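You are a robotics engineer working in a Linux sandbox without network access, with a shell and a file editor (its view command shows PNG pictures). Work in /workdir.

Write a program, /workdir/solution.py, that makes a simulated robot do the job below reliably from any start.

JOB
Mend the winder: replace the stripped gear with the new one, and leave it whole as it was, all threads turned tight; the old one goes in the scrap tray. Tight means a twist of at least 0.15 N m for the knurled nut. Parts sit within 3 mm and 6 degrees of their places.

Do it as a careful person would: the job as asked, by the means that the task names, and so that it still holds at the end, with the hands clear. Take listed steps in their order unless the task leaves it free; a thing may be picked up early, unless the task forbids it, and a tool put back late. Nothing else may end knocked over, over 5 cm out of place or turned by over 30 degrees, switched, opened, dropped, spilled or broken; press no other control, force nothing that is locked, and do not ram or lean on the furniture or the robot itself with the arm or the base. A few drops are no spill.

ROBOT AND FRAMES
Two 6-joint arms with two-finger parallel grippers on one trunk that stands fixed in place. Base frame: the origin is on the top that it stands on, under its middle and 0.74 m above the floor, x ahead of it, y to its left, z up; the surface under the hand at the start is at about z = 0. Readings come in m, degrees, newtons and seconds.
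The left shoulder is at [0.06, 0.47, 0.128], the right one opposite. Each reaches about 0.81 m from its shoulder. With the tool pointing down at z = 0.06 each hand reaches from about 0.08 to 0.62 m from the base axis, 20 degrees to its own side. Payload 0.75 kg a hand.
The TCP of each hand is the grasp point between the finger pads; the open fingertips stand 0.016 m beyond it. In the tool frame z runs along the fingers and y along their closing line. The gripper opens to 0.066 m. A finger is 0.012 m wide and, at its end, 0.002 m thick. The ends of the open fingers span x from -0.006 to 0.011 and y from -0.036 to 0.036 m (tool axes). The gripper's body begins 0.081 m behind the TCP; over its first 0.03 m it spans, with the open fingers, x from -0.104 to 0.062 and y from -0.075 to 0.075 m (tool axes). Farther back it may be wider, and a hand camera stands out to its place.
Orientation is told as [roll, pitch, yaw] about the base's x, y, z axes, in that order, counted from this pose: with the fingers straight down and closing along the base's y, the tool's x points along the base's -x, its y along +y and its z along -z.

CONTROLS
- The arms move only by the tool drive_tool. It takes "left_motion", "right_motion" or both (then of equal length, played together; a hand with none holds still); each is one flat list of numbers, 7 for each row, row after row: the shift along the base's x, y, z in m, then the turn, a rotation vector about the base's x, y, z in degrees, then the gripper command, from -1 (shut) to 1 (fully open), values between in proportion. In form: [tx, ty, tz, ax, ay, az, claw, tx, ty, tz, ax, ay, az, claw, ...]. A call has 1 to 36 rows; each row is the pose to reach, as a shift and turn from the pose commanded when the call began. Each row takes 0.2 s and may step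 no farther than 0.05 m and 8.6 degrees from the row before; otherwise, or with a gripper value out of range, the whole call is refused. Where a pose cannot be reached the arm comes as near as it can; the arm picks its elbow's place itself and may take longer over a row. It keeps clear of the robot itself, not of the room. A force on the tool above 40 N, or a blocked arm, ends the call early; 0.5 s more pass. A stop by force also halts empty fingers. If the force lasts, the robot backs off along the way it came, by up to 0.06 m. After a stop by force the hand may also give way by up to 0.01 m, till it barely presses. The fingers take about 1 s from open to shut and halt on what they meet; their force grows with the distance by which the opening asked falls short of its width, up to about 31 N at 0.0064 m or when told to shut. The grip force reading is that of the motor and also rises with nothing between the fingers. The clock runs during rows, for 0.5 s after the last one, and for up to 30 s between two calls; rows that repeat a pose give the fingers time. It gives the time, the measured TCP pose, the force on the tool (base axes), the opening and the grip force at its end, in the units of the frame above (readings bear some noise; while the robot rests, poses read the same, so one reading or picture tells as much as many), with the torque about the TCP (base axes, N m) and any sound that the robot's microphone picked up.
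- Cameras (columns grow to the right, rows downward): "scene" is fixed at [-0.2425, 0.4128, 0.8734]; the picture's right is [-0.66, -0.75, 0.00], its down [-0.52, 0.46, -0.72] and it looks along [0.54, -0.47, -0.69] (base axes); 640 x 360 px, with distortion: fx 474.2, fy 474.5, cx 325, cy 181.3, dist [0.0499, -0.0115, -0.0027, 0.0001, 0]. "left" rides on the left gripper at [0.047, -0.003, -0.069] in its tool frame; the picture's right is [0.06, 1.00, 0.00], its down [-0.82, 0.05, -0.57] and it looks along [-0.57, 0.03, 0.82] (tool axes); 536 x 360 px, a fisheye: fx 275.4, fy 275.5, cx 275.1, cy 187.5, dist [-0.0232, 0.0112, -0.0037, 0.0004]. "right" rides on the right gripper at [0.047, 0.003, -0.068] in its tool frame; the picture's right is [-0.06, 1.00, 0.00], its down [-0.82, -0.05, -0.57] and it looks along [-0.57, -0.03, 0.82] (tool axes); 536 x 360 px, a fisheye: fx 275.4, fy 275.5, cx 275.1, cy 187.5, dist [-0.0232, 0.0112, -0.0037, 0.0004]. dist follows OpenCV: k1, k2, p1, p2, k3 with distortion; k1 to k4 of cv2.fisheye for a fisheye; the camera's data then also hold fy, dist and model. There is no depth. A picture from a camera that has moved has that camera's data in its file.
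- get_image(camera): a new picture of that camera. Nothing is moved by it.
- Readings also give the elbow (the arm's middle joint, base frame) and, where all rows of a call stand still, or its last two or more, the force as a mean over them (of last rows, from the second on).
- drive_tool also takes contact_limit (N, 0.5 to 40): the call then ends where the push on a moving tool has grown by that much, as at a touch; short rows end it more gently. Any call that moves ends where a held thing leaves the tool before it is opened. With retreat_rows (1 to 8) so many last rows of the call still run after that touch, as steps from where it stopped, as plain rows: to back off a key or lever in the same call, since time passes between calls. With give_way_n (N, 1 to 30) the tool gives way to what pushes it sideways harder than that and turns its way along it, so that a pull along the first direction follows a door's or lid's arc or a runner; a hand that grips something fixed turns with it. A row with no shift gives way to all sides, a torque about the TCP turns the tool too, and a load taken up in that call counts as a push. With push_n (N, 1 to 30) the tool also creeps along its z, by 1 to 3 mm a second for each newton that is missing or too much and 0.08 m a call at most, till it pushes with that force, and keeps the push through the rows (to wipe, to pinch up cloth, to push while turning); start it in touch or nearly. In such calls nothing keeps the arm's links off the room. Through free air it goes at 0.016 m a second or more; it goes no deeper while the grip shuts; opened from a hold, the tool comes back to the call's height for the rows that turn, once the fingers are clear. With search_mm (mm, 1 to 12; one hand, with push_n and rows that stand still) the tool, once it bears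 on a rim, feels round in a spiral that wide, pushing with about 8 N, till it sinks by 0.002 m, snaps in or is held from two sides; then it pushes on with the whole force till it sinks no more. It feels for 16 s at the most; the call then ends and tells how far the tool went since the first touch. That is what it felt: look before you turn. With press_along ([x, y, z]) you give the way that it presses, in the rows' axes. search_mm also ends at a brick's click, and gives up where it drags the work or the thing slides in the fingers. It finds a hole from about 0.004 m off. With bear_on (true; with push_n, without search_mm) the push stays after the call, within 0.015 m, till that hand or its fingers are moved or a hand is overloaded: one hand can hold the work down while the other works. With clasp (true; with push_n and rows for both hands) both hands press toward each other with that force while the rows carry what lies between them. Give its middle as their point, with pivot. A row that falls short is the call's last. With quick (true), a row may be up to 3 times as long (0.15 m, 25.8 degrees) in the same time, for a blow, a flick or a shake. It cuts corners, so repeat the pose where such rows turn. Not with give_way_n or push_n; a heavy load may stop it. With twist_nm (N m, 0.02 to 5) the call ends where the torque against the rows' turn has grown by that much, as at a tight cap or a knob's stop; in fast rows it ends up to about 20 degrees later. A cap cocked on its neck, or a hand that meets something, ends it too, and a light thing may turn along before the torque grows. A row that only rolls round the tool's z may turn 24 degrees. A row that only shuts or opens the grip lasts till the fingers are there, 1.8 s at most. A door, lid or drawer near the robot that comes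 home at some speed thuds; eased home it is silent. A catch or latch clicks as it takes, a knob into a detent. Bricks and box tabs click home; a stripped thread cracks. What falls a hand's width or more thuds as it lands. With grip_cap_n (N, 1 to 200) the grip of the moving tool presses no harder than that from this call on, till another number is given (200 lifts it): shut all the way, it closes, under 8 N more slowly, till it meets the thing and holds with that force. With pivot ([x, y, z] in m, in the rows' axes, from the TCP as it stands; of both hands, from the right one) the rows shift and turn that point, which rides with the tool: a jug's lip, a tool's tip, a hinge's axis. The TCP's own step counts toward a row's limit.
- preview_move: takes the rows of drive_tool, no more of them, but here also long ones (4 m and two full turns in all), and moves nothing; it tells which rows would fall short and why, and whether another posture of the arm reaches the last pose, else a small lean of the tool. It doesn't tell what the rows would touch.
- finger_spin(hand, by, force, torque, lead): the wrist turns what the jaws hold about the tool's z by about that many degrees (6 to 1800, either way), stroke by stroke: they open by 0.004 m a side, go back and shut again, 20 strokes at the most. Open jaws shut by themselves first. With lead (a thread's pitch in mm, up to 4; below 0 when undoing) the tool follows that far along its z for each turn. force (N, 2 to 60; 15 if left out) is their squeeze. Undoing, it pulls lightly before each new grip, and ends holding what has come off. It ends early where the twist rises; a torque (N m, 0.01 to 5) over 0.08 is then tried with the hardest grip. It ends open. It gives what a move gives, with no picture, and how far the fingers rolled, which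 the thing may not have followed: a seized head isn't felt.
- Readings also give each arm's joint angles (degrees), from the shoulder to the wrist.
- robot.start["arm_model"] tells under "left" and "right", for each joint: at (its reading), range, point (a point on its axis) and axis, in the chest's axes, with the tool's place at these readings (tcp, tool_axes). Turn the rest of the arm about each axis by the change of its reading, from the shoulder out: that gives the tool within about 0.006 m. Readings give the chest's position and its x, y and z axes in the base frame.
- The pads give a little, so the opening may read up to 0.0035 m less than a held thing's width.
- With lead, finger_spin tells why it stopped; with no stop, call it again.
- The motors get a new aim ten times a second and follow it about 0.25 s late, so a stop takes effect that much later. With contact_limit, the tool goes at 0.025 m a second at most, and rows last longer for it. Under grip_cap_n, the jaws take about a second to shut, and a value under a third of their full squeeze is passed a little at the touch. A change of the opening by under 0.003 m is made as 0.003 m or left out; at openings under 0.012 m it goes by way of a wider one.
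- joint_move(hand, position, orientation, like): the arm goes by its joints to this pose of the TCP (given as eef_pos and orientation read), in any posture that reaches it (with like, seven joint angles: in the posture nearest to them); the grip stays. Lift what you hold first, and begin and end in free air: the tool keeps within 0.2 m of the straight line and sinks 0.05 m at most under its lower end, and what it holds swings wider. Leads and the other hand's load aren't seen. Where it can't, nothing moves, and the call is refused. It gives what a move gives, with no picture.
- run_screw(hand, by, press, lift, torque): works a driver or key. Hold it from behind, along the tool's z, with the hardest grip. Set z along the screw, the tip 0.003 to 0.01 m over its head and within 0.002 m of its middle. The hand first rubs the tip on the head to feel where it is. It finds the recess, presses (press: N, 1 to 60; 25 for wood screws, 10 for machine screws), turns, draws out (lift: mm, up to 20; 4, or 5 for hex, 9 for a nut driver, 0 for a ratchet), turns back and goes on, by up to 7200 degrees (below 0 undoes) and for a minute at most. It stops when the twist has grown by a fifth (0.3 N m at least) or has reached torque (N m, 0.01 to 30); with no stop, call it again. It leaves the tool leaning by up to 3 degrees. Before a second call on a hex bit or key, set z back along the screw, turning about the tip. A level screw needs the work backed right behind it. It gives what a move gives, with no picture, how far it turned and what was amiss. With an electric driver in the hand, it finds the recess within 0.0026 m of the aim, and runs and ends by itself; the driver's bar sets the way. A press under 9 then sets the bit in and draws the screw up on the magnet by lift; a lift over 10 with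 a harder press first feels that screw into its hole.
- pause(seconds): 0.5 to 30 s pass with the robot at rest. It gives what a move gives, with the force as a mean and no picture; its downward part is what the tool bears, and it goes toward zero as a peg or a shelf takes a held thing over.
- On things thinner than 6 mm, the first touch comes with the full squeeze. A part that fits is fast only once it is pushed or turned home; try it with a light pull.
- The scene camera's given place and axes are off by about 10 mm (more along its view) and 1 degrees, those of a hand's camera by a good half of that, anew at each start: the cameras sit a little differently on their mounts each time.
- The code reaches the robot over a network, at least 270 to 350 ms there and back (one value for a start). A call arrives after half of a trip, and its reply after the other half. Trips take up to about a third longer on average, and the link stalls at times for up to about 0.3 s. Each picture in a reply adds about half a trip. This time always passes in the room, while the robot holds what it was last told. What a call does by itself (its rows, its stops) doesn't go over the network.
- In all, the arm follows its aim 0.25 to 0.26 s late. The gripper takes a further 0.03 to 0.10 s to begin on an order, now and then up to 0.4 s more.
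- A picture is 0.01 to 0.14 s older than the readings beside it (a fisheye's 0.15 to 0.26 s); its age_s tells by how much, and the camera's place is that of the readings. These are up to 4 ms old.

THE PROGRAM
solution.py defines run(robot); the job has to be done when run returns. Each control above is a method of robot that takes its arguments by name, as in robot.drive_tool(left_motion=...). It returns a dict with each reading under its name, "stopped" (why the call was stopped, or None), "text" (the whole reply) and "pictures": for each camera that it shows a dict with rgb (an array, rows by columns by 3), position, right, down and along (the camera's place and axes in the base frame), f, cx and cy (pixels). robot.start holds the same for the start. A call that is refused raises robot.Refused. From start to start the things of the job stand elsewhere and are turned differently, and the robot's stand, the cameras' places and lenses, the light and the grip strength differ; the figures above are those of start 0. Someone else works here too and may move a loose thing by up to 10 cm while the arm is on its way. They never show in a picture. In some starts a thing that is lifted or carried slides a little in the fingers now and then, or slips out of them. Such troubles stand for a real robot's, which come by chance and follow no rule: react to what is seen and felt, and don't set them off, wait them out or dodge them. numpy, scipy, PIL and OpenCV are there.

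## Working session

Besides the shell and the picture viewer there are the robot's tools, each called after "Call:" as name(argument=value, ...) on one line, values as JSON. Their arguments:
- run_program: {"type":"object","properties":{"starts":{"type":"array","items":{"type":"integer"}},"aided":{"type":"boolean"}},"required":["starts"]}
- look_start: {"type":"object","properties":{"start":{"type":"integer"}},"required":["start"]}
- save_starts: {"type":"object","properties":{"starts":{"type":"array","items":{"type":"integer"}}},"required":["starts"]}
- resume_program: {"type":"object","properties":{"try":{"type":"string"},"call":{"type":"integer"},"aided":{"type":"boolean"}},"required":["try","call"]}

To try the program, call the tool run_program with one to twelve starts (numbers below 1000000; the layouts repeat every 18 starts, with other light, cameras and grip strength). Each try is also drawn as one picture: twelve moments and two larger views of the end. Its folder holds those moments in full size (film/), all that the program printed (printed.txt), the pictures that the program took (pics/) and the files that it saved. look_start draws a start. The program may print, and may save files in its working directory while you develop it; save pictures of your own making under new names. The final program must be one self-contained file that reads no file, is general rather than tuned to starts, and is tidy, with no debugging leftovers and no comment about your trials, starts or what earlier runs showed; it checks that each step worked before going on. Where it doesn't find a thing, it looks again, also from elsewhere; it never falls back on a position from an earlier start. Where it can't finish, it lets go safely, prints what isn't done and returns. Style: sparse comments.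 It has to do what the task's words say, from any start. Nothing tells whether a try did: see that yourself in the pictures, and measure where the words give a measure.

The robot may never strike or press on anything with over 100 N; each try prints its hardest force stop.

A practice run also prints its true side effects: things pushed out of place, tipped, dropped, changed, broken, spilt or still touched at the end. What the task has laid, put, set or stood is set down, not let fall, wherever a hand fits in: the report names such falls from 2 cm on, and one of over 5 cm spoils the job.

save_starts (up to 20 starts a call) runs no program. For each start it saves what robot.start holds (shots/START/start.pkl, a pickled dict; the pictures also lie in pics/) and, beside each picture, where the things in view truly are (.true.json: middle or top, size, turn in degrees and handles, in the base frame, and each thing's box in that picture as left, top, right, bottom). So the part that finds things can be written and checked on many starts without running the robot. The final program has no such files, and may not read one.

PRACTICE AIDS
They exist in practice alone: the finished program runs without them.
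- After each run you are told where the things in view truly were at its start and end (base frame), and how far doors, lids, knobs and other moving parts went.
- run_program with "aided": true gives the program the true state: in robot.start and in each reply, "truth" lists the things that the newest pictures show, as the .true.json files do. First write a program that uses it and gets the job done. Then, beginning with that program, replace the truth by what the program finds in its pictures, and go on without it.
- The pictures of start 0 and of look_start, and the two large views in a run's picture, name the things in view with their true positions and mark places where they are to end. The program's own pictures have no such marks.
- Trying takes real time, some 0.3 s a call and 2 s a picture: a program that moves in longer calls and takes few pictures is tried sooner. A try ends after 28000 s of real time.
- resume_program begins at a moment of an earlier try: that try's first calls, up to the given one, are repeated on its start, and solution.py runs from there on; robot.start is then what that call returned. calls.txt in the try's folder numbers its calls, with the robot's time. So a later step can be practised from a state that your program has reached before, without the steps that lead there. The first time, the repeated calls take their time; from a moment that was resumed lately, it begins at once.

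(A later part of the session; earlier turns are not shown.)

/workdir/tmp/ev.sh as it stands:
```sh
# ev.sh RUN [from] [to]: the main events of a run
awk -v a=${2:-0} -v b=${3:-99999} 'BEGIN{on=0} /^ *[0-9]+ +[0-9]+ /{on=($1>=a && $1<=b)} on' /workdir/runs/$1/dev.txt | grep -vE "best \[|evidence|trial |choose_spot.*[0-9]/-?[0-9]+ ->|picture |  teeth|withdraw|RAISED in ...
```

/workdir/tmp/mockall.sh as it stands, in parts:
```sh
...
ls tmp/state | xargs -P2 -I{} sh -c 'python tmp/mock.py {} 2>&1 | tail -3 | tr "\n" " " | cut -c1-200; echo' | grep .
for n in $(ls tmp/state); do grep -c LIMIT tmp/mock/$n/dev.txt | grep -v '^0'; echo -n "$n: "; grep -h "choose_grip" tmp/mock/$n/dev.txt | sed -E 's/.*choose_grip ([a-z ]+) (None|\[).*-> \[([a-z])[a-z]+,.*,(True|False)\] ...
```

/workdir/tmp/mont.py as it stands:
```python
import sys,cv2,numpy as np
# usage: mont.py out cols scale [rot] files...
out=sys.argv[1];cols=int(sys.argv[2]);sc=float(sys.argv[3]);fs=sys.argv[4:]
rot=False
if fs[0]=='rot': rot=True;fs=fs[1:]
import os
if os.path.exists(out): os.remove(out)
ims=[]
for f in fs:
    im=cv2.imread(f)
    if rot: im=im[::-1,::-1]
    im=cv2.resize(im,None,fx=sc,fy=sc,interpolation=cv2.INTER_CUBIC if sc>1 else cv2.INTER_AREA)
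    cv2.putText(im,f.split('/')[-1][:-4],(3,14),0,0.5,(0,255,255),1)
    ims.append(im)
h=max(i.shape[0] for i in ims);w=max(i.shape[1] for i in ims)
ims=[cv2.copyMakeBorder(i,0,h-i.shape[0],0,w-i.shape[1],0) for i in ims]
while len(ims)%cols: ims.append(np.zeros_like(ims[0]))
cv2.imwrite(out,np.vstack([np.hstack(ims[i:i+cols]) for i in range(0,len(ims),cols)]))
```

Call:
run_program(starts=[36,37,38,39,40,41,42,43,45,48,51,53], aided=true)

```text
start 36: the program ran to its end; ended at 793 s after 350 calls; force stops 0; side effects: none; picture: runs/017_start36/film.png
truly, at the start (base frame, m): yarn winder middle [0.251, -0.088, 0.058], turned -58.0 degrees; crank gear middle [0.222, -0.042, 0.048], turned -58.0 degrees; new gear middle [0.31, 0.138, 0.017], turned -93.0 degrees; gear cover middle [0.243, -0.076, 0.055], turned -58.0 degrees; knurled nut middle [0.223, 0.018, 0.056], turned -58.0 degrees; knurled nut middle [0.264, -0.171, 0.056], turned -58.0 degrees; winder crank middle [0.21, -0.022, 0.089], turned -58.0 degrees; winding cone middle [0.273, -0.123, 0.103], turned -58.0 degrees; scrap tray inside top [0.279, -0.348, 0.004], turned -71.0 degrees; scrap tray middle [0.279, -0.348, 0.018], turned -71.0 degrees; yellow plug lead middle [0.354, -0.567, 0.002]; yellow plug middle [0.222, -0.553, 0.006], turned -130.0 degrees; yellow plug middle [0.494, -0.553, 0.006], turned -130.0 degrees; white plug lead middle [0.354, -0.615, 0.002]; yellow plug middle [0.222, -0.581, 0.006], turned 109.0 degrees; yellow plug middle [0.494, -0.581, 0.006], turned 109.0 degrees
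truly, at the end (base frame, m): yarn winder middle [0.25, -0.087, 0.058], turned -58.0 degrees; crank gear middle [0.221, -0.04, 0.048], turned -58.0 degrees; spindle gear middle [0.271, -0.122, 0.044], turned -58.0 degrees; gear cover middle [0.242, -0.075, 0.055], turned -58.0 degrees; knurled nut middle [0.222, 0.02, 0.056], turned -105.0 degrees; knurled nut middle [0.262, -0.17, 0.056], turned -105.0 degrees; winder crank middle [0.209, -0.021, 0.089], turned -58.0 degrees; winding cone middle [0.271, -0.122, 0.103], turned -58.0 degrees; stripped gear middle [0.286, -0.35, 0.017], turned -171.0 degrees; scrap tray inside top [0.28, -0.348, 0.004], turned -71.0 degrees; scrap tray middle [0.28, -0.348, 0.018], turned -71.0 degrees; yellow plug middle [0.222, -0.553, 0.006], turned -130.0 degrees; yellow plug lead middle [0.354, -0.567, 0.002]; yellow plug middle [0.222, -0.581, 0.006], turned 109.0 degrees; white plug middle [0.222, -0.601, 0.006], turned 129.0 degrees; white plug lead middle [0.354, -0.615, 0.002]
The winder is mended.

start 37: the program ran to its end; ended at 480 s after 217 calls; force stops 0; side effects: none; picture: runs/017_start37/film.png
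truly, at the start (base frame, m): yarn winder middle [0.241, -0.017, 0.058], turned -87.0 degrees; new gear middle [0.269, 0.234, 0.017], turned -120.0 degrees; gear cover middle [0.241, -0.002, 0.055], turned -87.0 degrees; knurled nut middle [0.269, 0.09, 0.056], turned -87.0 degrees; knurled nut middle [0.213, -0.095, 0.056], turned -87.0 degrees; winder crank middle [0.237, 0.061, 0.089], turned -87.0 degrees; winding cone middle [0.244, -0.058, 0.103], turned -87.0 degrees; scrap tray inside top [0.26, -0.335, 0.004], turned -109.0 degrees; scrap tray middle [0.26, -0.335, 0.018], turned -109.0 degrees; blue spares tray middle [0.269, 0.234, 0.007], turned -120.0 degrees; yellow plug middle [0.222, -0.503, 0.006], turned -130.0 degrees; yellow plug lead middle [0.354, -0.517, 0.002]; yellow plug middle [0.222, -0.531, 0.006], turned 109.0 degrees; teal t-shirt middle [0.619, -0.262, 0.03], its own corners (two of the hem, then the upper outer ends) [[0.627, -0.301, 0.004], [0.572, -0.288, 0.001], [0.615, -0.2, 0.001], [0.685, -0.325, 0.001]], the middle of its top edge [0.661, -0.265, 0.003], 20% lying open; yellow plug middle [0.494, -0.503, 0.006], turned -130.0 degrees; white plug middle [0.222, -0.551, 0.006], turned 129.0 degrees
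truly, at the end (base frame, m): yarn winder middle [0.239, -0.015, 0.058], turned -86.0 degrees; crank gear middle [0.235, 0.04, 0.048], turned -86.0 degrees; spindle gear middle [0.242, -0.056, 0.044], turned -86.0 degrees; new gear middle [0.269, 0.234, 0.017], turned -120.0 degrees; gear cover middle [0.399, -0.41, 0.013], turned -89.0 degrees; knurled nut middle [0.39, 0.171, 0.007], turned -100.0 degrees; knurled nut middle [0.143, -0.118, 0.007], turned -122.0 degrees; winder crank middle [0.371, 0.078, 0.021], turned -104.0 degrees; winding cone middle [0.156, -0.22, 0.047], turned -89.0 degrees; stripped gear middle [0.239, -0.018, 0.031], turned -86.0 degrees; scrap tray inside top [0.26, -0.335, 0.004], turned -109.0 degrees; yellow plug middle [0.222, -0.503, 0.006], turned 152.0 degrees; yellow plug lead middle [0.354, -0.517, 0.002]; scrap tray middle [0.26, -0.335, 0.018], turned -109.0 degrees; yellow plug middle [0.222, -0.531, 0.006], turned 146.0 degrees; white plug middle [0.222, -0.551, 0.006], turned 129.0 degrees
Setback: the winder is not where it should be.
Stopped: the winder is nowhere to be seen. Not done: take off the cover; lay the old gear in the scrap tray; fit the new gear; fit the cover; fit the crank nut; fit the cone nut; fit the crank; fit the cone; clear the hands.

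start 38: the program ran to its end; ended at 798 s after 371 calls; force stops 0; side effects: none; picture: runs/017_start38/film.png
truly, at the start (base frame, m): yarn winder middle [0.25, -0.076, 0.058], turned -61.0 degrees; crank gear middle [0.223, -0.028, 0.048], turned -61.0 degrees; new gear middle [0.269, 0.159, 0.017], turned -89.0 degrees; gear cover middle [0.243, -0.063, 0.055], turned -61.0 degrees; knurled nut middle [0.228, 0.031, 0.056], turned -61.0 degrees; knurled nut middle [0.259, -0.16, 0.056], turned -61.0 degrees; winder crank middle [0.213, -0.009, 0.089], turned -61.0 degrees; winding cone middle [0.27, -0.112, 0.103], turned -61.0 degrees; scrap tray inside top [0.277, -0.337, 0.004], turned -102.0 degrees; scrap tray middle [0.277, -0.337, 0.018], turned -102.0 degrees; yellow plug lead middle [0.354, -0.567, 0.002]; yellow plug middle [0.494, -0.553, 0.006], turned -130.0 degrees; yellow plug middle [0.222, -0.553, 0.006], turned -130.0 degrees; white plug lead middle [0.354, -0.615, 0.002]; yellow plug middle [0.494, -0.581, 0.006], turned 109.0 degrees; yellow plug middle [0.222, -0.581, 0.006], turned 109.0 degrees
truly, at the end (base frame, m): yarn winder middle [0.246, -0.066, 0.058], turned -60.0 degrees; crank gear middle [0.219, -0.019, 0.048], turned -60.0 degrees; spindle gear middle [0.266, -0.102, 0.044], turned -61.0 degrees; gear cover middle [0.238, -0.053, 0.055], turned -60.0 degrees; knurled nut middle [0.223, 0.041, 0.056], turned -103.0 degrees; knurled nut middle [0.255, -0.15, 0.056], turned -11.0 degrees; winder crank middle [0.208, 0.001, 0.089], turned -60.0 degrees; winding cone middle [0.266, -0.102, 0.103], turned -74.0 degrees; stripped gear middle [0.276, -0.34, 0.017], turned -164.0 degrees; scrap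 tray inside top [0.277, -0.337, 0.004], turned -102.0 degrees; scrap tray middle [0.277, -0.337, 0.018], turned -102.0 degrees; yellow plug middle [0.222, -0.553, 0.006], turned -130.0 degrees; yellow plug lead middle [0.354, -0.567, 0.002]; yellow plug middle [0.222, -0.581, 0.006], turned 109.0 degrees; white plug middle [0.222, -0.601, 0.006], turned 129.0 degrees; white plug lead middle [0.354, -0.615, 0.002]
The winder is mended.

start 39: the program ran to its end; ended at 786 s after 349 calls; force stops 0; side effects: none; picture: runs/017_start39/film.png
truly, at the start (base frame, m): yarn winder middle [0.333, -0.104, 0.058], turned -64.0 degrees; crank gear middle [0.309, -0.054, 0.048], turned -64.0 degrees; new gear middle [0.315, 0.205, 0.017], turned -113.0 degrees; gear cover middle [0.327, -0.09, 0.055], turned -64.0 degrees; knurled nut middle [0.318, 0.005, 0.056], turned -64.0 degrees; knurled nut middle [0.337, -0.188, 0.056], turned -64.0 degrees; winder crank middle [0.3, -0.034, 0.089], turned -64.0 degrees; winding cone middle [0.351, -0.141, 0.103], turned -64.0 degrees; scrap tray inside top [0.268, -0.376, 0.004], turned -78.0 degrees; scrap tray middle [0.268, -0.376, 0.018], turned -78.0 degrees; blue spares tray middle [0.315, 0.205, 0.007], turned -113.0 degrees; yellow plug middle [0.222, -0.553, 0.006], turned -130.0 degrees; winder leaflet middle [0.6, 0.275, 0.133], turned -86.0 degrees; yellow plug lead middle [0.354, -0.567, 0.002]; yellow plug middle [0.222, -0.581, 0.006], turned 109.0 degrees
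truly, at the end (base frame, m): yarn winder middle [0.33, -0.105, 0.058], turned -64.0 degrees; crank gear middle [0.306, -0.056, 0.048], turned -65.0 degrees; spindle gear middle [0.348, -0.142, 0.044], turned -65.0 degrees; new gear middle [0.331, -0.108, 0.031], turned -130.0 degrees; gear cover middle [0.324, -0.092, 0.055], turned -64.0 degrees; knurled nut middle [0.314, 0.004, 0.056], turned -137.0 degrees; knurled nut middle [0.334, -0.189, 0.056], turned 59.0 degrees; winder crank middle [0.296, -0.036, 0.089], turned -64.0 degrees; winding cone middle [0.348, -0.142, 0.103], turned -33.0 degrees; stripped gear middle [0.267, -0.378, 0.017], turned -147.0 degrees; scrap tray inside top [0.268, -0.376, 0.004], turned -78.0 degrees; scrap tray middle [0.268, -0.376, 0.018], turned -78.0 degrees; yellow plug middle [0.222, -0.553, 0.006], turned -130.0 degrees; yellow plug lead middle [0.354, -0.567, 0.002]; yellow plug middle [0.222, -0.581, 0.006], turned 109.0 degrees; white plug middle [0.222, -0.601, 0.006], turned 129.0 degrees
The winder is mended.

start 40: the program ran to its end; ended at 866 s after 388 calls; force stops 0; side effects: none; picture: runs/017_start40/film.png
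truly, at the start (base frame, m): yarn winder middle [0.253, -0.11, 0.058], turned -121.0 degrees; crank gear middle [0.281, -0.063, 0.048], turned -121.0 degrees; new gear middle [0.268, 0.206, 0.017], turned -65.0 degrees; gear cover middle [0.26, -0.098, 0.055], turned -121.0 degrees; knurled nut middle [0.334, -0.037, 0.056], turned -121.0 degrees; knurled nut middle [0.185, -0.16, 0.056], turned -121.0 degrees; winder crank middle [0.292, -0.044, 0.089], turned -121.0 degrees; winding cone middle [0.232, -0.146, 0.103], turned -121.0 degrees; scrap tray inside top [0.291, -0.38, 0.004], turned -128.0 degrees; scrap tray middle [0.291, -0.38, 0.018], turned -128.0 degrees; yellow plug middle [0.222, -0.553, 0.006], turned -130.0 degrees; yellow plug lead middle [0.354, -0.567, 0.002]; yellow plug middle [0.222, -0.581, 0.006], turned 109.0 degrees; blue spares tray middle [0.268, 0.206, 0.007], turned -65.0 degrees; white plug middle [0.222, -0.601, 0.006], turned 129.0 degrees; teal t-shirt middle [0.619, -0.313, 0.03], its own corners (two of the hem, then the upper outer ends) [[0.627, -0.351, 0.004], [0.572, -0.338, 0.001], [0.615, -0.25, 0.001], [0.685, -0.375, 0.001]], the middle of its top edge [0.661, -0.315, 0.003], 20% lying open
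truly, at the end (base frame, m): yarn winder middle [0.253, -0.113, 0.058], turned -121.0 degrees; crank gear middle [0.281, -0.066, 0.048], turned -121.0 degrees; spindle gear middle [0.232, -0.148, 0.044], turned -119.0 degrees; new gear middle [0.251, -0.115, 0.031], turned -105.0 degrees; gear cover middle [0.261, -0.099, 0.055], turned -121.0 degrees; knurled nut middle [0.335, -0.04, 0.056], turned -52.0 degrees; knurled nut middle [0.185, -0.162, 0.056], turned 159.0 degrees; winder crank middle [0.293, -0.046, 0.089], turned -121.0 degrees; winding cone middle [0.232, -0.148, 0.103], turned -165.0 degrees; stripped gear middle [0.29, -0.381, 0.017], turned -148.0 degrees; scrap tray inside top [0.291, -0.38, 0.004], turned -128.0 degrees; scrap tray middle [0.291, -0.38, 0.018], turned -128.0 degrees; yellow plug middle [0.222, -0.553, 0.006], turned -130.0 degrees; yellow plug lead middle [0.354, -0.567, 0.002]; yellow plug middle [0.222, -0.581, 0.006], turned 109.0 degrees; white plug middle [0.222, -0.601, 0.006], turned 129.0 degrees
Setback: stopped in row 13 (right hand): the held thing left the tool; the commanded pose is now the measured one.
The winder is mended.

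start 41: the program ran to its end; ended at 850 s after 387 calls; force stops 0; side effects: none; picture: runs/017_start41/film.png
truly, at the start (base frame, m): yarn winder middle [0.194, -0.085, 0.058], turned -125.0 degrees; crank gear middle [0.226, -0.04, 0.048], turned -125.0 degrees; new gear middle [0.31, 0.157, 0.017], turned -119.0 degrees; gear cover middle [0.203, -0.073, 0.055], turned -125.0 degrees; knurled nut middle [0.282, -0.018, 0.056], turned -125.0 degrees; knurled nut middle [0.123, -0.129, 0.056], turned -125.0 degrees; winder crank middle [0.239, -0.022, 0.089], turned -125.0 degrees; winding cone middle [0.17, -0.119, 0.103], turned -125.0 degrees; scrap tray inside top [0.276, -0.35, 0.004], turned -73.0 degrees; scrap tray middle [0.276, -0.35, 0.018], turned -73.0 degrees; yellow plug middle [0.222, -0.553, 0.006], turned -130.0 degrees; yellow plug middle [0.222, -0.581, 0.006], turned 109.0 degrees; yellow plug lead middle [0.354, -0.567, 0.002]; white plug middle [0.222, -0.601, 0.006], turned 129.0 degrees; blue spares tray middle [0.31, 0.157, 0.007], turned -119.0 degrees
truly, at the end (base frame, m): yarn winder middle [0.185, -0.074, 0.058], turned -118.0 degrees; crank gear middle [0.211, -0.025, 0.048], turned -118.0 degrees; spindle gear middle [0.166, -0.11, 0.044], turned -118.0 degrees; gear cover middle [0.193, -0.06, 0.055], turned -118.0 degrees; knurled nut middle [0.263, 0.004, 0.056], turned -52.0 degrees; knurled nut middle [0.12, -0.127, 0.056], turned 165.0 degrees; winder crank middle [0.221, -0.005, 0.089], turned -117.0 degrees; winding cone middle [0.166, -0.11, 0.103], turned -102.0 degrees; stripped gear middle [0.275, -0.348, 0.017], turned -179.0 degrees; scrap tray inside top [0.276, -0.349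, 0.004], turned -73.0 degrees; scrap tray middle [0.276, -0.349, 0.018], turned -73.0 degrees; yellow plug middle [0.222, -0.553, 0.006], turned -130.0 degrees; yellow plug lead middle [0.354, -0.567, 0.002]; yellow plug middle [0.222, -0.581, 0.006], turned 109.0 degrees; white plug middle [0.222, -0.601, 0.006], turned 129.0 degrees; white plug lead middle [0.354, -0.615, 0.002]
Setback: the winder is not where it should be.
The winder is mended.

start 42: the program ran to its end; ended at 594 s after 284 calls; force stops 0; side effects: none; picture: runs/017_start42/film.png
truly, at the start (base frame, m): yarn winder middle [0.31, -0.09, 0.058], turned -90.0 degrees; crank gear middle [0.31, -0.035, 0.048], turned -90.0 degrees; new gear middle [0.264, 0.181, 0.017], turned -66.0 degrees; gear cover middle [0.31, -0.075, 0.055], turned -90.0 degrees; knurled nut middle [0.344, 0.015, 0.056], turned -90.0 degrees; knurled nut middle [0.277, -0.167, 0.056], turned -90.0 degrees; winder crank middle [0.311, -0.013, 0.089], turned -90.0 degrees; winding cone middle [0.31, -0.131, 0.103], turned -90.0 degrees; scrap tray inside top [0.28, -0.382, 0.004], turned -89.0 degrees; scrap tray middle [0.28, -0.382, 0.018], turned -89.0 degrees; yellow plug middle [0.222, -0.553, 0.006], turned -130.0 degrees; yellow plug lead middle [0.354, -0.567, 0.002]; blue spares tray middle [0.264, 0.181, 0.007], turned -66.0 degrees; yellow plug middle [0.222, -0.581, 0.006], turned 109.0 degrees; white plug middle [0.222, -0.601, 0.006], turned 129.0 degrees
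truly, at the end (base frame, m): yarn winder middle [0.305, -0.087, 0.058], turned -87.0 degrees; crank gear middle [0.302, -0.031, 0.048], turned -87.0 degrees; spindle gear middle [0.307, -0.127, 0.044], turned -87.0 degrees; new gear middle [0.305, -0.089, 0.031], turned -37.0 degrees; gear cover middle [0.392, -0.412, 0.011], turned -90.0 degrees; knurled nut middle [0.381, 0.101, 0.007], turned -102.0 degrees; knurled nut middle [0.272, -0.285, 0.007], turned -13.0 degrees; winder crank middle [0.173, -0.248, 0.021], turned -15.0 degrees; winding cone middle [0.439, -0.184, 0.047], turned -61.0 degrees; stripped gear middle [0.28, -0.382, 0.017], turned -164.0 degrees; scrap tray inside top [0.28, -0.382, 0.004], turned -89.0 degrees; scrap tray middle [0.28, -0.382, 0.018], turned -89.0 degrees; yellow plug middle [0.222, -0.553, 0.006], turned -130.0 degrees; yellow plug lead middle [0.354, -0.567, 0.002]; yellow plug middle [0.222, -0.581, 0.006], turned 109.0 degrees; white plug middle [0.222, -0.601, 0.006], turned 129.0 degrees
Setback: the winder is not where it should be.
Stopped: the winder is nowhere to be seen. Not done: fit the cover; fit the crank nut; fit the cone nut; fit the crank; fit the cone; clear the hands.

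start 43: the program ran to its end; ended at 1108 s after 552 calls; force stops 0; side effects: none; picture: runs/017_start43/film.png
truly, at the start (base frame, m): yarn winder middle [0.351, -0.093, 0.058], turned -112.0 degrees; new gear middle [0.281, 0.178, 0.017], turned -94.0 degrees; gear cover middle [0.357, -0.08, 0.055], turned -112.0 degrees; knurled nut middle [0.422, -0.009, 0.056], turned -112.0 degrees; knurled nut middle [0.291, -0.152, 0.056], turned -112.0 degrees; winder crank middle [0.381, -0.022, 0.089], turned -112.0 degrees; winding cone middle [0.336, -0.131, 0.103], turned -112.0 degrees; scrap tray inside top [0.285, -0.334, 0.004], turned -75.0 degrees; scrap tray middle [0.285, -0.334, 0.018], turned -75.0 degrees; winder leaflet middle [0.564, 0.285, 0.133], turned -86.0 degrees; yellow plug lead middle [0.354, -0.567, 0.002]; yellow plug middle [0.222, -0.553, 0.006], turned -130.0 degrees; teal t-shirt middle [0.619, -0.312, 0.03], its own corners (two of the hem, then the upper outer ends) [[0.627, -0.351, 0.004], [0.572, -0.338, 0.001], [0.615, -0.25, 0.001], [0.685, -0.375, 0.001]], the middle of its top edge [0.661, -0.315, 0.003], 20% lying open; yellow plug middle [0.222, -0.581, 0.006], turned 109.0 degrees; yellow plug middle [0.494, -0.553, 0.006], turned -130.0 degrees; white plug lead middle [0.354, -0.615, 0.002]
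truly, at the end (base frame, m): yarn winder middle [0.35, -0.095, 0.058], turned -112.0 degrees; crank gear middle [0.37, -0.044, 0.048], turned -112.0 degrees; spindle gear middle [0.334, -0.133, 0.044], turned -111.0 degrees; new gear middle [0.349, -0.098, 0.031], turned -129.0 degrees; gear cover middle [0.355, -0.08, 0.055], turned -112.0 degrees; knurled nut middle [0.42, -0.01, 0.056], turned -164.0 degrees; knurled nut middle [0.29, -0.154, 0.056], turned -173.0 degrees; winder crank middle [0.379, -0.023, 0.089], turned -112.0 degrees; winding cone middle [0.334, -0.133, 0.103], turned -96.0 degrees; stripped gear middle [0.285, -0.335, 0.017], turned -132.0 degrees; scrap tray inside top [0.285, -0.334, 0.004], turned -74.0 degrees; scrap tray middle [0.285, -0.334, 0.018], turned -74.0 degrees; yellow plug middle [0.222, -0.553, 0.006], turned -130.0 degrees; yellow plug lead middle [0.354, -0.567, 0.002]; yellow plug middle [0.222, -0.581, 0.006], turned 109.0 degrees; white plug middle [0.222, -0.601, 0.006], turned 129.0 degrees
Setback: the crank nut does not go on.
Setback: the work has shifted.
Setback: the crank nut does not go on.
Setback: the hand does not settle round the crank nut.
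Setback: the hand does not settle round the crank nut.
Setback: the cone nut is not where it should be.
The winder is mended.

start 45: the program ran to its end; ended at 495 s after 214 calls; force stops 0; side effects: none; picture: runs/017_start45/film.png
truly, at the start (base frame, m): yarn winder middle [0.166, 0.007, 0.058], turned -87.0 degrees; crank gear middle [0.163, 0.062, 0.048], turned -87.0 degrees; new gear middle [0.293, 0.239, 0.017], turned -102.0 degrees; gear cover middle [0.165, 0.022, 0.055], turned -87.0 degrees; knurled nut middle [0.193, 0.114, 0.056], turned -87.0 degrees; knurled nut middle [0.137, -0.072, 0.056], turned -87.0 degrees; winder crank middle [0.162, 0.084, 0.089], turned -87.0 degrees; winding cone middle [0.168, -0.034, 0.103], turned -87.0 degrees; scrap tray inside top [0.282, -0.25, 0.004], turned -112.0 degrees; scrap tray middle [0.282, -0.25, 0.018], turned -112.0 degrees; blue spares tray middle [0.293, 0.239, 0.007], turned -102.0 degrees; yellow plug lead middle [0.354, -0.467, 0.002]; yellow plug middle [0.222, -0.453, 0.006], turned -130.0 degrees; yellow plug middle [0.222, -0.481, 0.006], turned 109.0 degrees; white plug middle [0.222, -0.501, 0.006], turned 129.0 degrees; white plug lead middle [0.354, -0.515, 0.002]
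truly, at the end (base frame, m): yarn winder middle [0.165, 0.009, 0.058], turned -86.0 degrees; crank gear middle [0.162, 0.064, 0.048], turned -86.0 degrees; spindle gear middle [0.168, -0.032, 0.044], turned -86.0 degrees; new gear middle [0.293, 0.239, 0.017], turned -102.0 degrees; gear cover middle [0.369, 0.439, 0.011], turned -81.0 degrees; knurled nut middle [0.17, 0.231, 0.007], turned 18.0 degrees; knurled nut middle [0.159, -0.298, 0.007], turned -123.0 degrees; winder crank middle [0.42, -0.16, 0.021], turned -75.0 degrees; winding cone middle [0.173, -0.187, 0.047], turned -90.0 degrees; stripped gear middle [0.165, 0.006, 0.031], turned -86.0 degrees; scrap tray inside top [0.282, -0.25, 0.004], turned -112.0 degrees; yellow plug lead middle [0.354, -0.467, 0.002]; yellow plug middle [0.222, -0.453, 0.006], turned -130.0 degrees; yellow plug middle [0.222, -0.481, 0.006], turned 109.0 degrees; white plug lead middle [0.354, -0.515, 0.002]; white plug middle [0.222, -0.501, 0.006], turned 129.0 degrees
Setback: the winder is not where it should be.
Stopped: the winder is nowhere to be seen. Not done: take off the cover; lay the old gear in the scrap tray; fit the new gear; fit the cover; fit the crank nut; fit the cone nut; fit the crank; fit the cone; clear the hands.

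start 48: the program ran to its end; ended at 896 s after 399 calls; force stops 0; side effects: none; picture: runs/017_start48/film.png
truly, at the start (base frame, m): yarn winder middle [0.311, -0.085, 0.058], turned -148.0 degrees; crank gear middle [0.358, -0.056, 0.048], turned -148.0 degrees; new gear middle [0.271, 0.175, 0.017], turned -91.0 degrees; gear cover middle [0.324, -0.077, 0.055], turned -148.0 degrees; knurled nut middle [0.418, -0.057, 0.056], turned -148.0 degrees; knurled nut middle [0.229, -0.097, 0.056], turned -148.0 degrees; winder crank middle [0.377, -0.044, 0.089], turned -148.0 degrees; winding cone middle [0.277, -0.106, 0.103], turned -148.0 degrees; scrap tray inside top [0.268, -0.301, 0.004], turned -95.0 degrees; yellow plug middle [0.494, -0.553, 0.006], turned -130.0 degrees; scrap tray middle [0.268, -0.301, 0.018], turned -95.0 degrees; yellow plug lead middle [0.354, -0.567, 0.002]; yellow plug middle [0.494, -0.581, 0.006], turned 109.0 degrees; teal t-shirt middle [0.619, -0.313, 0.03], its own corners (two of the hem, then the upper outer ends) [[0.627, -0.351, 0.004], [0.572, -0.338, 0.001], [0.615, -0.25, 0.001], [0.685, -0.375, 0.001]], the middle of its top edge [0.661, -0.315, 0.003], 20% lying open; white plug middle [0.494, -0.601, 0.006], turned 129.0 degrees; white plug lead middle [0.354, -0.615, 0.002]
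truly, at the end (base frame, m): yarn winder middle [0.312, -0.086, 0.058], turned -148.0 degrees; crank gear middle [0.359, -0.057, 0.048], turned -149.0 degrees; new gear middle [0.309, -0.088, 0.031], turned -146.0 degrees; gear cover middle [0.325, -0.078, 0.055], turned -148.0 degrees; knurled nut middle [0.418, -0.059, 0.056], turned -102.0 degrees; knurled nut middle [0.229, -0.098, 0.056], turned 149.0 degrees; winder crank middle [0.378, -0.046, 0.089], turned -148.0 degrees; winding cone middle [0.277, -0.108, 0.103], turned -165.0 degrees; stripped gear middle [0.266, -0.301, 0.017], turned -163.0 degrees; scrap tray inside top [0.268, -0.301, 0.004], turned -95.0 degrees; yellow plug middle [0.222, -0.553, 0.006], turned -130.0 degrees; scrap tray middle [0.268, -0.301, 0.018], turned -95.0 degrees; yellow plug lead middle [0.354, -0.567, 0.002]; yellow plug middle [0.222, -0.581, 0.006], turned 109.0 degrees; white plug middle [0.222, -0.601, 0.006], turned 129.0 degrees; white plug lead middle [0.354, -0.615, 0.002]
Setback: the new gear does not go on.
The winder is mended.

start 51: the program ran to its end; ended at 876 s after 410 calls; force stops 0; side effects: none; picture: runs/017_start51/film.png
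truly, at the start (base frame, m): yarn winder middle [0.261, -0.077, 0.058], turned -138.0 degrees; crank gear middle [0.302, -0.04, 0.048], turned -138.0 degrees; new gear middle [0.305, 0.186, 0.017], turned -67.0 degrees; gear cover middle [0.272, -0.067, 0.055], turned -138.0 degrees; knurled nut middle [0.361, -0.031, 0.056], turned -138.0 degrees; knurled nut middle [0.182, -0.104, 0.056], turned -138.0 degrees; winder crank middle [0.319, -0.025, 0.089], turned -138.0 degrees; winding cone middle [0.231, -0.105, 0.103], turned -138.0 degrees; scrap tray inside top [0.273, -0.34, 0.004], turned -94.0 degrees; scrap tray middle [0.273, -0.34, 0.018], turned -94.0 degrees; yellow plug middle [0.222, -0.553, 0.006], turned -130.0 degrees; winder leaflet middle [0.561, 0.268, 0.133], turned -101.0 degrees; yellow plug lead middle [0.354, -0.567, 0.002]; yellow plug middle [0.222, -0.581, 0.006], turned 109.0 degrees; white plug middle [0.222, -0.601, 0.006], turned 129.0 degrees; blue spares tray middle [0.305, 0.186, 0.007], turned -67.0 degrees
truly, at the end (base frame, m): yarn winder middle [0.262, -0.079, 0.058], turned -138.0 degrees; crank gear middle [0.304, -0.043, 0.048], turned -139.0 degrees; spindle gear middle [0.232, -0.106, 0.044], turned -140.0 degrees; new gear middle [0.26, -0.081, 0.031], turned -139.0 degrees; gear cover middle [0.274, -0.068, 0.055], turned -139.0 degrees; knurled nut middle [0.363, -0.034, 0.056], turned 162.0 degrees; knurled nut middle [0.183, -0.105, 0.056], turned 132.0 degrees; winder crank middle [0.32, -0.028, 0.089], turned -139.0 degrees; winding cone middle [0.232, -0.106, 0.103], turned 160.0 degrees; stripped gear middle [0.272, -0.339, 0.017], turned -148.0 degrees; scrap tray inside top [0.273, -0.34, 0.004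], turned -94.0 degrees; scrap tray middle [0.273, -0.34, 0.018], turned -94.0 degrees; yellow plug middle [0.222, -0.553, 0.006], turned -130.0 degrees; yellow plug lead middle [0.354, -0.567, 0.002]; yellow plug middle [0.222, -0.581, 0.006], turned 109.0 degrees; white plug middle [0.222, -0.601, 0.006], turned 129.0 degrees
Setback: the winder is not where it should be.
Setback: stopped in row 4 (right hand): the held thing left the tool; the commanded pose is now the measured one.
Setback: the crank is not where it should be.
The winder is mended.

start 53: the program ran to its end; ended at 1324 s after 753 calls; force stops 0; side effects: none; picture: runs/017_start53/film.png
truly, at the start (base frame, m): yarn winder middle [0.327, -0.026, 0.058], turned -32.0 degrees; crank gear middle [0.28, 0.003, 0.048], turned -32.0 degrees; new gear middle [0.26, 0.25, 0.017], turned -88.0 degrees; gear cover middle [0.314, -0.018, 0.055], turned -32.0 degrees; knurled nut middle [0.255, 0.058, 0.056], turned -32.0 degrees; knurled nut middle [0.375, -0.094, 0.056], turned -32.0 degrees; winder crank middle [0.261, 0.015, 0.089], turned -32.0 degrees; winding cone middle [0.362, -0.047, 0.103], turned -32.0 degrees; scrap tray inside top [0.286, -0.246, 0.004], turned -100.0 degrees; scrap tray middle [0.286, -0.246, 0.018], turned -100.0 degrees; blue spares tray middle [0.26, 0.25, 0.007], turned -88.0 degrees; winder leaflet middle [0.606, 0.221, 0.133], turned -86.0 degrees; yellow plug middle [0.222, -0.453, 0.006], turned -130.0 degrees; yellow plug lead middle [0.354, -0.467, 0.002]; yellow plug middle [0.222, -0.481, 0.006], turned 109.0 degrees; teal t-shirt middle [0.619, -0.213, 0.03], its own corners (two of the hem, then the upper outer ends) [[0.627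, -0.251, 0.004], [0.572, -0.238, 0.001], [0.615, -0.15, 0.001], [0.685, -0.275, 0.001]], the middle of its top edge [0.661, -0.215, 0.003], 20% lying open
truly, at the end (base frame, m): yarn winder middle [0.29, -0.049, 0.058], turned -52.0 degrees; crank gear middle [0.256, -0.006, 0.048], turned -52.0 degrees; spindle gear middle [0.315, -0.082, 0.044], turned -53.0 degrees; gear cover middle [0.28, -0.039, 0.055], turned -52.0 degrees; knurled nut middle [0.252, 0.054, 0.056], turned 22.0 degrees; knurled nut middle [0.292, -0.172, 0.013], turned 36.0 degrees; winder crank middle [0.158, -0.245, 0.021], turned -76.0 degrees; winding cone middle [0.425, -0.227, 0.047], turned -30.0 degrees; stripped gear middle [0.283, -0.25, 0.017], turned -116.0 degrees; scrap tray inside top [0.283, -0.251, 0.004], turned -101.0 degrees; yellow plug lead middle [0.354, -0.467, 0.002]; yellow plug middle [0.222, -0.453, 0.006], turned -130.0 degrees; yellow plug middle [0.222, -0.481, 0.006], turned 109.0 degrees; white plug lead middle [0.354, -0.515, 0.002]; white plug middle [0.222, -0.501, 0.006], turned 129.0 degrees; white plug middle [0.222, -0.529, 0.006], turned 104.0 degrees
Setback: the cone nut does not go on.
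Setback: the cone nut does not go on.
Setback: the cone nut does not go on.
Setback: the cone nut does not go on.
Setback: the cone nut does not go on.
Setback: the cone nut does not go on.
Setback: the cone nut does not go on.
Setback: the cone nut does not go on.
Setback: the cone nut does not go on.
Setback: the cone nut does not go on.
Setback: stopped in row 6 (right hand): the held thing left the tool; the commanded pose is now the measured one.
Setback: stopped in row 4 (right hand): the force on the tool changed by as much as was asked; the commanded pose now lies on the row's line, as far along as the tool got.
Stopped: the step kept going wrong. Not done: fit the cone nut; fit the crank; fit the cone; clear the hands.
```

```bash
cd /workdir; for s in 37 42 45 41 51; do echo "== $s"; grep -n -B14 -m1 "RAISED.*winder is not" runs/017_start$s/dev.txt | sed -E 's/ +/ /g' | cut -c1-190; done
```

```text
== 37
279- cover: true [-15. 0. 55.] yaw 0 tilt 0 | err [ 0. -0. -0.5] yaw 0.0 tilt 0.0
280- 127 304 picture right -> hand [240. -10.1 67.8]/4 lean 0.1 j7 66 Fz -0.6 gap 29.6
281- 127 304 look right cover -> [winder,cover] winder 0.88 cover 0.86
282- cover: true [-15. 0. 55.] yaw 0 tilt 0 | err [ 0. -0. -0.5] yaw 0.0 tilt 0.0
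283- 127 304 align [239.8 -9.8 68. ]/4 -> 0.0004116 miss [-0. 0.4 0.2]
284- 128 306 jaws 0 -> None hand [239.8 -10.4 67.9]/4 lean 0.2 j7 66 Fz 0.1 gap 11.2
285- 129 306 picture right -> hand [239.8 -10.4 67.9]/4 lean 0.2 j7 66 Fz 0.1 gap 11.2
286- 129 306 look right cover -> [winder,cover] winder 0.88 cover 0.89
287- cover: true [-14. -0. 55.] yaw 0 tilt 0 | err [ 0.2 0.1 -0.3] yaw 0.1 tilt 0.2
288- 131 309 picture right -> hand [239.7 -11.1 107.8]/4 lean 0.7 j7 66 Fz -2.9 gap 11.2
289- 131 309 look right cover -> [cover] cover 0.89
290- cover: true [-14. -0. 95.] yaw 0 tilt 0 | err [ 1.5 0. -0.6] yaw -0.0 tilt 0.4
291- 131 309 search right winder 0.12
292- 131 309 -> False abs err [1.1 0.4] yaw -0.5 true [239. -15.] -86
293: 131 309 RAISED in take the winder is not where it should be
== 42
435- cover: true [ 10.8 -137.8 11. ] yaw -3 tilt 0 | err [ 1.2 -0.6 -0.3] yaw 0.3 tilt 0.5
436- 194 412 picture right -> hand [ 170.2 -113.8 39. ]/1 lean 0.5 j7 70 Fz -3.2 gap 11.2
437- 194 412 look right cover -> [winder,cover] winder 0.73 cover 0.79
438- cover: true [ 12.8 -138.9 25. ] yaw -3 tilt 0 | err [ 0.3 -1.6 0.1] yaw 1.1 tilt 0.7
439- 194 412 put_on right cover
440- 195 416 travel right [309.2 -78. 117.3]/3 -> None hand [308.2 -79.8 114.8]/3 lean 1.0 j7 53 Fz -1.3 gap 11.2
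441- 196 416 picture right -> hand [308.2 -79.8 114.8]/3 lean 1.0 j7 53 Fz -1.3 gap 11.2
442- 196 416 look right cover -> [winder,cover] winder 1.00 cover 0.85
443- cover: true [-15. 0.8 100. ] yaw -1 tilt 1 | err [ 1.6 -1.9 0.1] yaw 1.1 tilt 1.0
444- 198 419 picture right -> hand [308.4 -77.5 106.7]/3 lean 0.6 j7 53 Fz -1.4 gap 11.2
445- 198 419 look right cover -> [cover] winder 0.07 cover 0.78 / cover 0.81
446- cover: true [-16.9 1.9 92. ] yaw -1 tilt 0 | err [ 1.6 -1.9 0.2] yaw 0.9 tilt 0.8
447- 198 419 search right winder 0.12
448- 198 419 -> False abs err [3.4 3.7] yaw -0.1 true [305. -87.] -87
449: 198 419 RAISED in put_on the winder is not where it should be
== 45
271- cover: true [-15. 0. 55.] yaw 0 tilt 0 | err [ 0. -0. -0.5] yaw 0.0 tilt 0.0
272- 122 308 picture left -> hand [164.3 14.7 67.7]/4 lean 0.1 j7 -83 Fz -0.6 gap 29.5
273- 122 308 look left cover -> [winder,cover] winder 0.85 cover 0.85
274- cover: true [-15. 0. 55.] yaw 0 tilt 0 | err [ 0. -0. -0.5] yaw 0.0 tilt 0.0
275- 122 308 align [163.8 13.5 68. ]/4 -> 0.00144 miss [-0.7 -1.2 0.3]
276- 123 310 jaws 0 -> None hand [164.1 14.5 67.9]/4 lean 0.1 j7 -83 Fz 0.1 gap 11.2
277- 124 310 picture left -> hand [164.1 14.5 67.9]/4 lean 0.1 j7 -83 Fz 0.1 gap 11.2
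278- 124 310 look left cover -> [winder,cover] winder 0.88 cover 0.84
279- cover: true [-15. 0. 55.] yaw 0 tilt 0 | err [ 0.2 -0.2 -0.5] yaw 0.0 tilt 0.2
280- 126 313 picture left -> hand [164.4 14.2 110.1]/4 lean 0.0 j7 -83 Fz -2.6 gap 11.2
281- 126 313 look left cover -> [cover] cover 0.84
282- cover: true [-15. 0. 97.] yaw 0 tilt 0 | err [ 0.9 0.3 -0.3] yaw 0.2 tilt 0.3
283- 126 313 search left winder 0.12
284- 126 313 -> False abs err [-1. 0.2] yaw -0.2 true [165. 9.] -86
285: 126 313 RAISED in take the winder is not where it should be
== 41
365- 171 385 teeth 0.073 [-0.5 -0.1] -0.5
366- 171 385 look left new gear -> [new gear] / new gear 0.78
367- new gear: true [-262.5 -4.9 30. ] yaw -2 tilt 0 | err [ 4.2 -0.9 -3.6] yaw 0.7 tilt 1.2
368- 171 385 put_on left new gear
369- 172 390 travel left [183.5 -75.2 110.6]/-86 -> None hand [183.7 -75.4 108.7]/-87 lean 6.5 j7 12 Fz 0.8 gap 16.7
370- 173 390 picture left -> hand [183.7 -75.4 108.7]/-87 lean 6.5 j7 12 Fz 0.8 gap 16.7
371- 173 390 teeth 0.073 [0.3 0.3] 1.1
372- 173 390 look left new gear -> [new gear] winder 0.43 / new gear 0.74
373- new gear: true [-1.5 2.6 99. ] yaw -33 tilt 1 | err [ 4.4 -2.6 -4.2] yaw -0.3 tilt 0.9
374- 173 390 search left winder 0.12
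375- 173 390 teeth 0.071 [-1.3 -0.5] -3.2
376- 173 390 look left -> [new gear] winder 0.11 / new gear 0.73
377- winder: abs err [-3.1 1.5] yaw 0.1 true [186. -76.] -119
378- 173 390 -> False abs err [-1. 2.3] yaw 0.1 true [186. -76.] -119
379: 173 390 RAISED in put_on the winder is not where it should be
== 51
366- 157 346 teeth 0.076 [0.3 0.3] 1.1
367- 157 346 look left new gear -> [new gear] / new gear 0.78
368- new gear: true [-206.6 -167.6 29. ] yaw 75 tilt 0 | err [-0.5 11.7 -3.5] yaw -1.1 tilt 1.1
369- 157 346 put_on left new gear
370- 158 351 travel left [255.7 -79.8 111.6]/-109 -> None hand [254.9 -77.5 106.5]/-109 lean 14.9 j7 46 Fz -1.2 gap 16.8
371- 159 351 picture left -> hand [254.9 -77.5 106.5]/-109 lean 14.9 j7 46 Fz -1.2 gap 16.8
372- 159 351 teeth 0.059 [0.7 1.1] 3.0
373- 159 351 look left new gear -> [new gear] winder 0.37 / new gear 0.69
374- new gear: true [ -3.8 -5.9 100. ] yaw 0 tilt 0 | err [ 5.7 4. -8.8] yaw -0.3 tilt 1.2
375- 159 351 search left winder 0.12
376- 159 351 teeth 0.060 [0.7 1.1] 3.0
377- 159 351 look left -> [new gear] winder 0.41 / new gear 0.69
378- winder: abs err [-5.1 0.3] yaw 0.7 true [262. -79.] -139
379- 159 351 -> False abs err [-3.8 1.1] yaw 0.7 true [262. -79.] -139
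380: 159 351 RAISED in put_on the winder is not where it should be
```

```bash
cd /workdir; python tmp/mont.py tmp/a.png 2 0.6 runs/017_start37/s0131.jpg runs/017_start42/s0196.jpg runs/017_start42/s0198.jpg runs/017_start45/s0126.jpg runs/017_start41/s0173.jpg runs/017_start51/s0159.jpg; sh tmp/ev.sh 017_start37 131 160 170
```

```text
 131 309 look cover cover 0.89
 cover: true [-14. -0. 95.] yaw 0 tilt 0 | err [1.5 0. -0.6] yaw -0.0 tilt 0.4
 131 309 -> False abs err [1.1 0.4] yaw -0.5 true [239. -15.] -86
 131 309 free_hands 
 133 313 find winder
 134 316 travel right [236.4 -28.2 220. ]/68 0.066 hand [236.5 -27.4 217.2]/68 lean 0.4 j7 1 Fz -0.7 gap 11.2
 135 316 look cover 0.72
 winder: abs err [1.1 0.4] yaw -0.5 true [239. -15.] -86
 135 316 -> False abs err [1.1 0.4] yaw -0.5 true [239. -15.] -86
 136 322 travel right [256.9 -14.7 220. ]/178 0.066 hand [256.8 -15.1 217.5]/178 lean 0.5 j7 -110 Fz -1.3 gap 11.2
 137 322 look cover 0.72
 winder: abs err [1.1 0.4] yaw -0.5 true [239. -15.] -86
 137 322 -> False abs err [1.1 0.4] yaw -0.5 true [239. -15.] -86
 139 331 travel right [230.7 -4.3 220. ]/-42 0.066 hand [231.9 -3.1 220.3]/-42 lean 0.3 j7 113 Fz 1.7 gap 11.2
 140 331 look cover 0.85
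 winder: abs err [1.1 0.4] yaw -0.5 true [239. -15.] -86
 140 331 -> False abs err [1.1 0.4] yaw -0.5 true [239. -15.] -86
 141 335 travel right [180. -120. 300.]/0 0.066 hand [181.5 -119.5 298.9]/0 lean 0.2 j7 72 Fz 1.3 gap 11.2
 142 335 look cover 0.77
 winder: abs err [1.1 0.4] yaw -0.5 true [239. -15.] -86
 142 335 -> False abs err [1.1 0.4] yaw -0.5 true [239. -15.] -86
 143 339 travel right [360. -280. 300.]/0 0.066 hand [361.5 -279.3 299.7]/0 lean 0.2 j7 34 Fz 1.6 gap 11.2
 144 339 look cover 0.58
 winder: abs err [1.1 0.4] yaw -0.5 true [239. -15.] -86
 144 339 -> False abs err [1.1 0.4] yaw -0.5 true [239. -15.] -86
 145 343 travel right [200. -360. 300.]/0 0.066 hand [199.5 -359.3 301.3]/-0 lean 0.1 j7 40 Fz -0.2 gap 11.2
 146 343 look winder 0.78 cover 0.53
 winder: abs err [2.2 0.7] yaw -0.5 true [239. -15.] -86
 146 343 -> False abs err [2.2 0.7] yaw -0.5 true [239. -15.] -86
 147 347 travel right [300. -120. 300.]/60 0.066 hand [299.4 -119. 298. ]/60 lean 0.2 j7 -3 Fz -0.9 gap 11.2
 148 347 look cover 0.53
 winder: abs err [2.2 0.7] yaw -0.5 true [239. -15.] -86
 148 347 -> False abs err [2.2 0.7] yaw -0.5 true [239. -15.] -86
 149 352 travel right [260. -200. 300.]/130 0.066 hand [260.3 -200.2 300.1]/130 lean 0.2 j7 -75 Fz 0.6 gap 11.2
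 150 352 look cover 0.58
 winder: abs err [2.2 0.7] yaw -0.5 true [239. -15.] -86
 150 352 -> False abs err [2.2 0.7] yaw -0.5 true [239. -15.] -86
 151 358 travel right [400. -420. 300.]/0 0.066 hand [402.4 -420.4 299.7]/-0 lean 0.2 j7 10 Fz -0.9 gap 11.2
 152 358 look winder 1.00 cover 0.75
 winder: abs err [2.2 0.7] yaw -0.5 true [239. -15.] -86
 152 358 look winder 0.00 cover 0.76 / cover 0.76
 winder: abs err [486. -509.6] yaw -50.5 true [239. -15.] -86
 152 358 -> False abs err [2.2 0.7] yaw -0.5 true [239. -15.] -86
 152 358 give_up 
 152 358 free_hands 
 154 362 find winder
 155 367 travel right [237.5 -27.9 220. ]/68 0.066 hand [236.5 -28.5 218.8]/68 lean 0.5 j7 2 Fz -1.6 gap 11.2
 156 367 look cover 0.70
 winder: abs err [2.2 0.7] yaw -0.5 true [239. -15.] -86
 156 367 -> False abs err [2.2 0.7] yaw -0.5 true [239. -15.] -86
 157 372 travel right [258. -14.5 220. ]/178 0.066 hand [257.8 -13.6 218.2]/178 lean 0.3 j7 -110 Fz -1.0 gap 11.2
 158 372 look cover 0.74
 winder: abs err [2.2 0.7] yaw -0.5 true [239. -15.] -86
 158 372 -> False abs err [2.2 0.7] yaw -0.5 true [239. -15.] -86
 160 382 travel right [231.9 -4. 220. ]/-42 0.066 hand [233. -4.8 221.7]/-42 lean 0.3 j7 113 Fz -1.2 gap 11.2
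```

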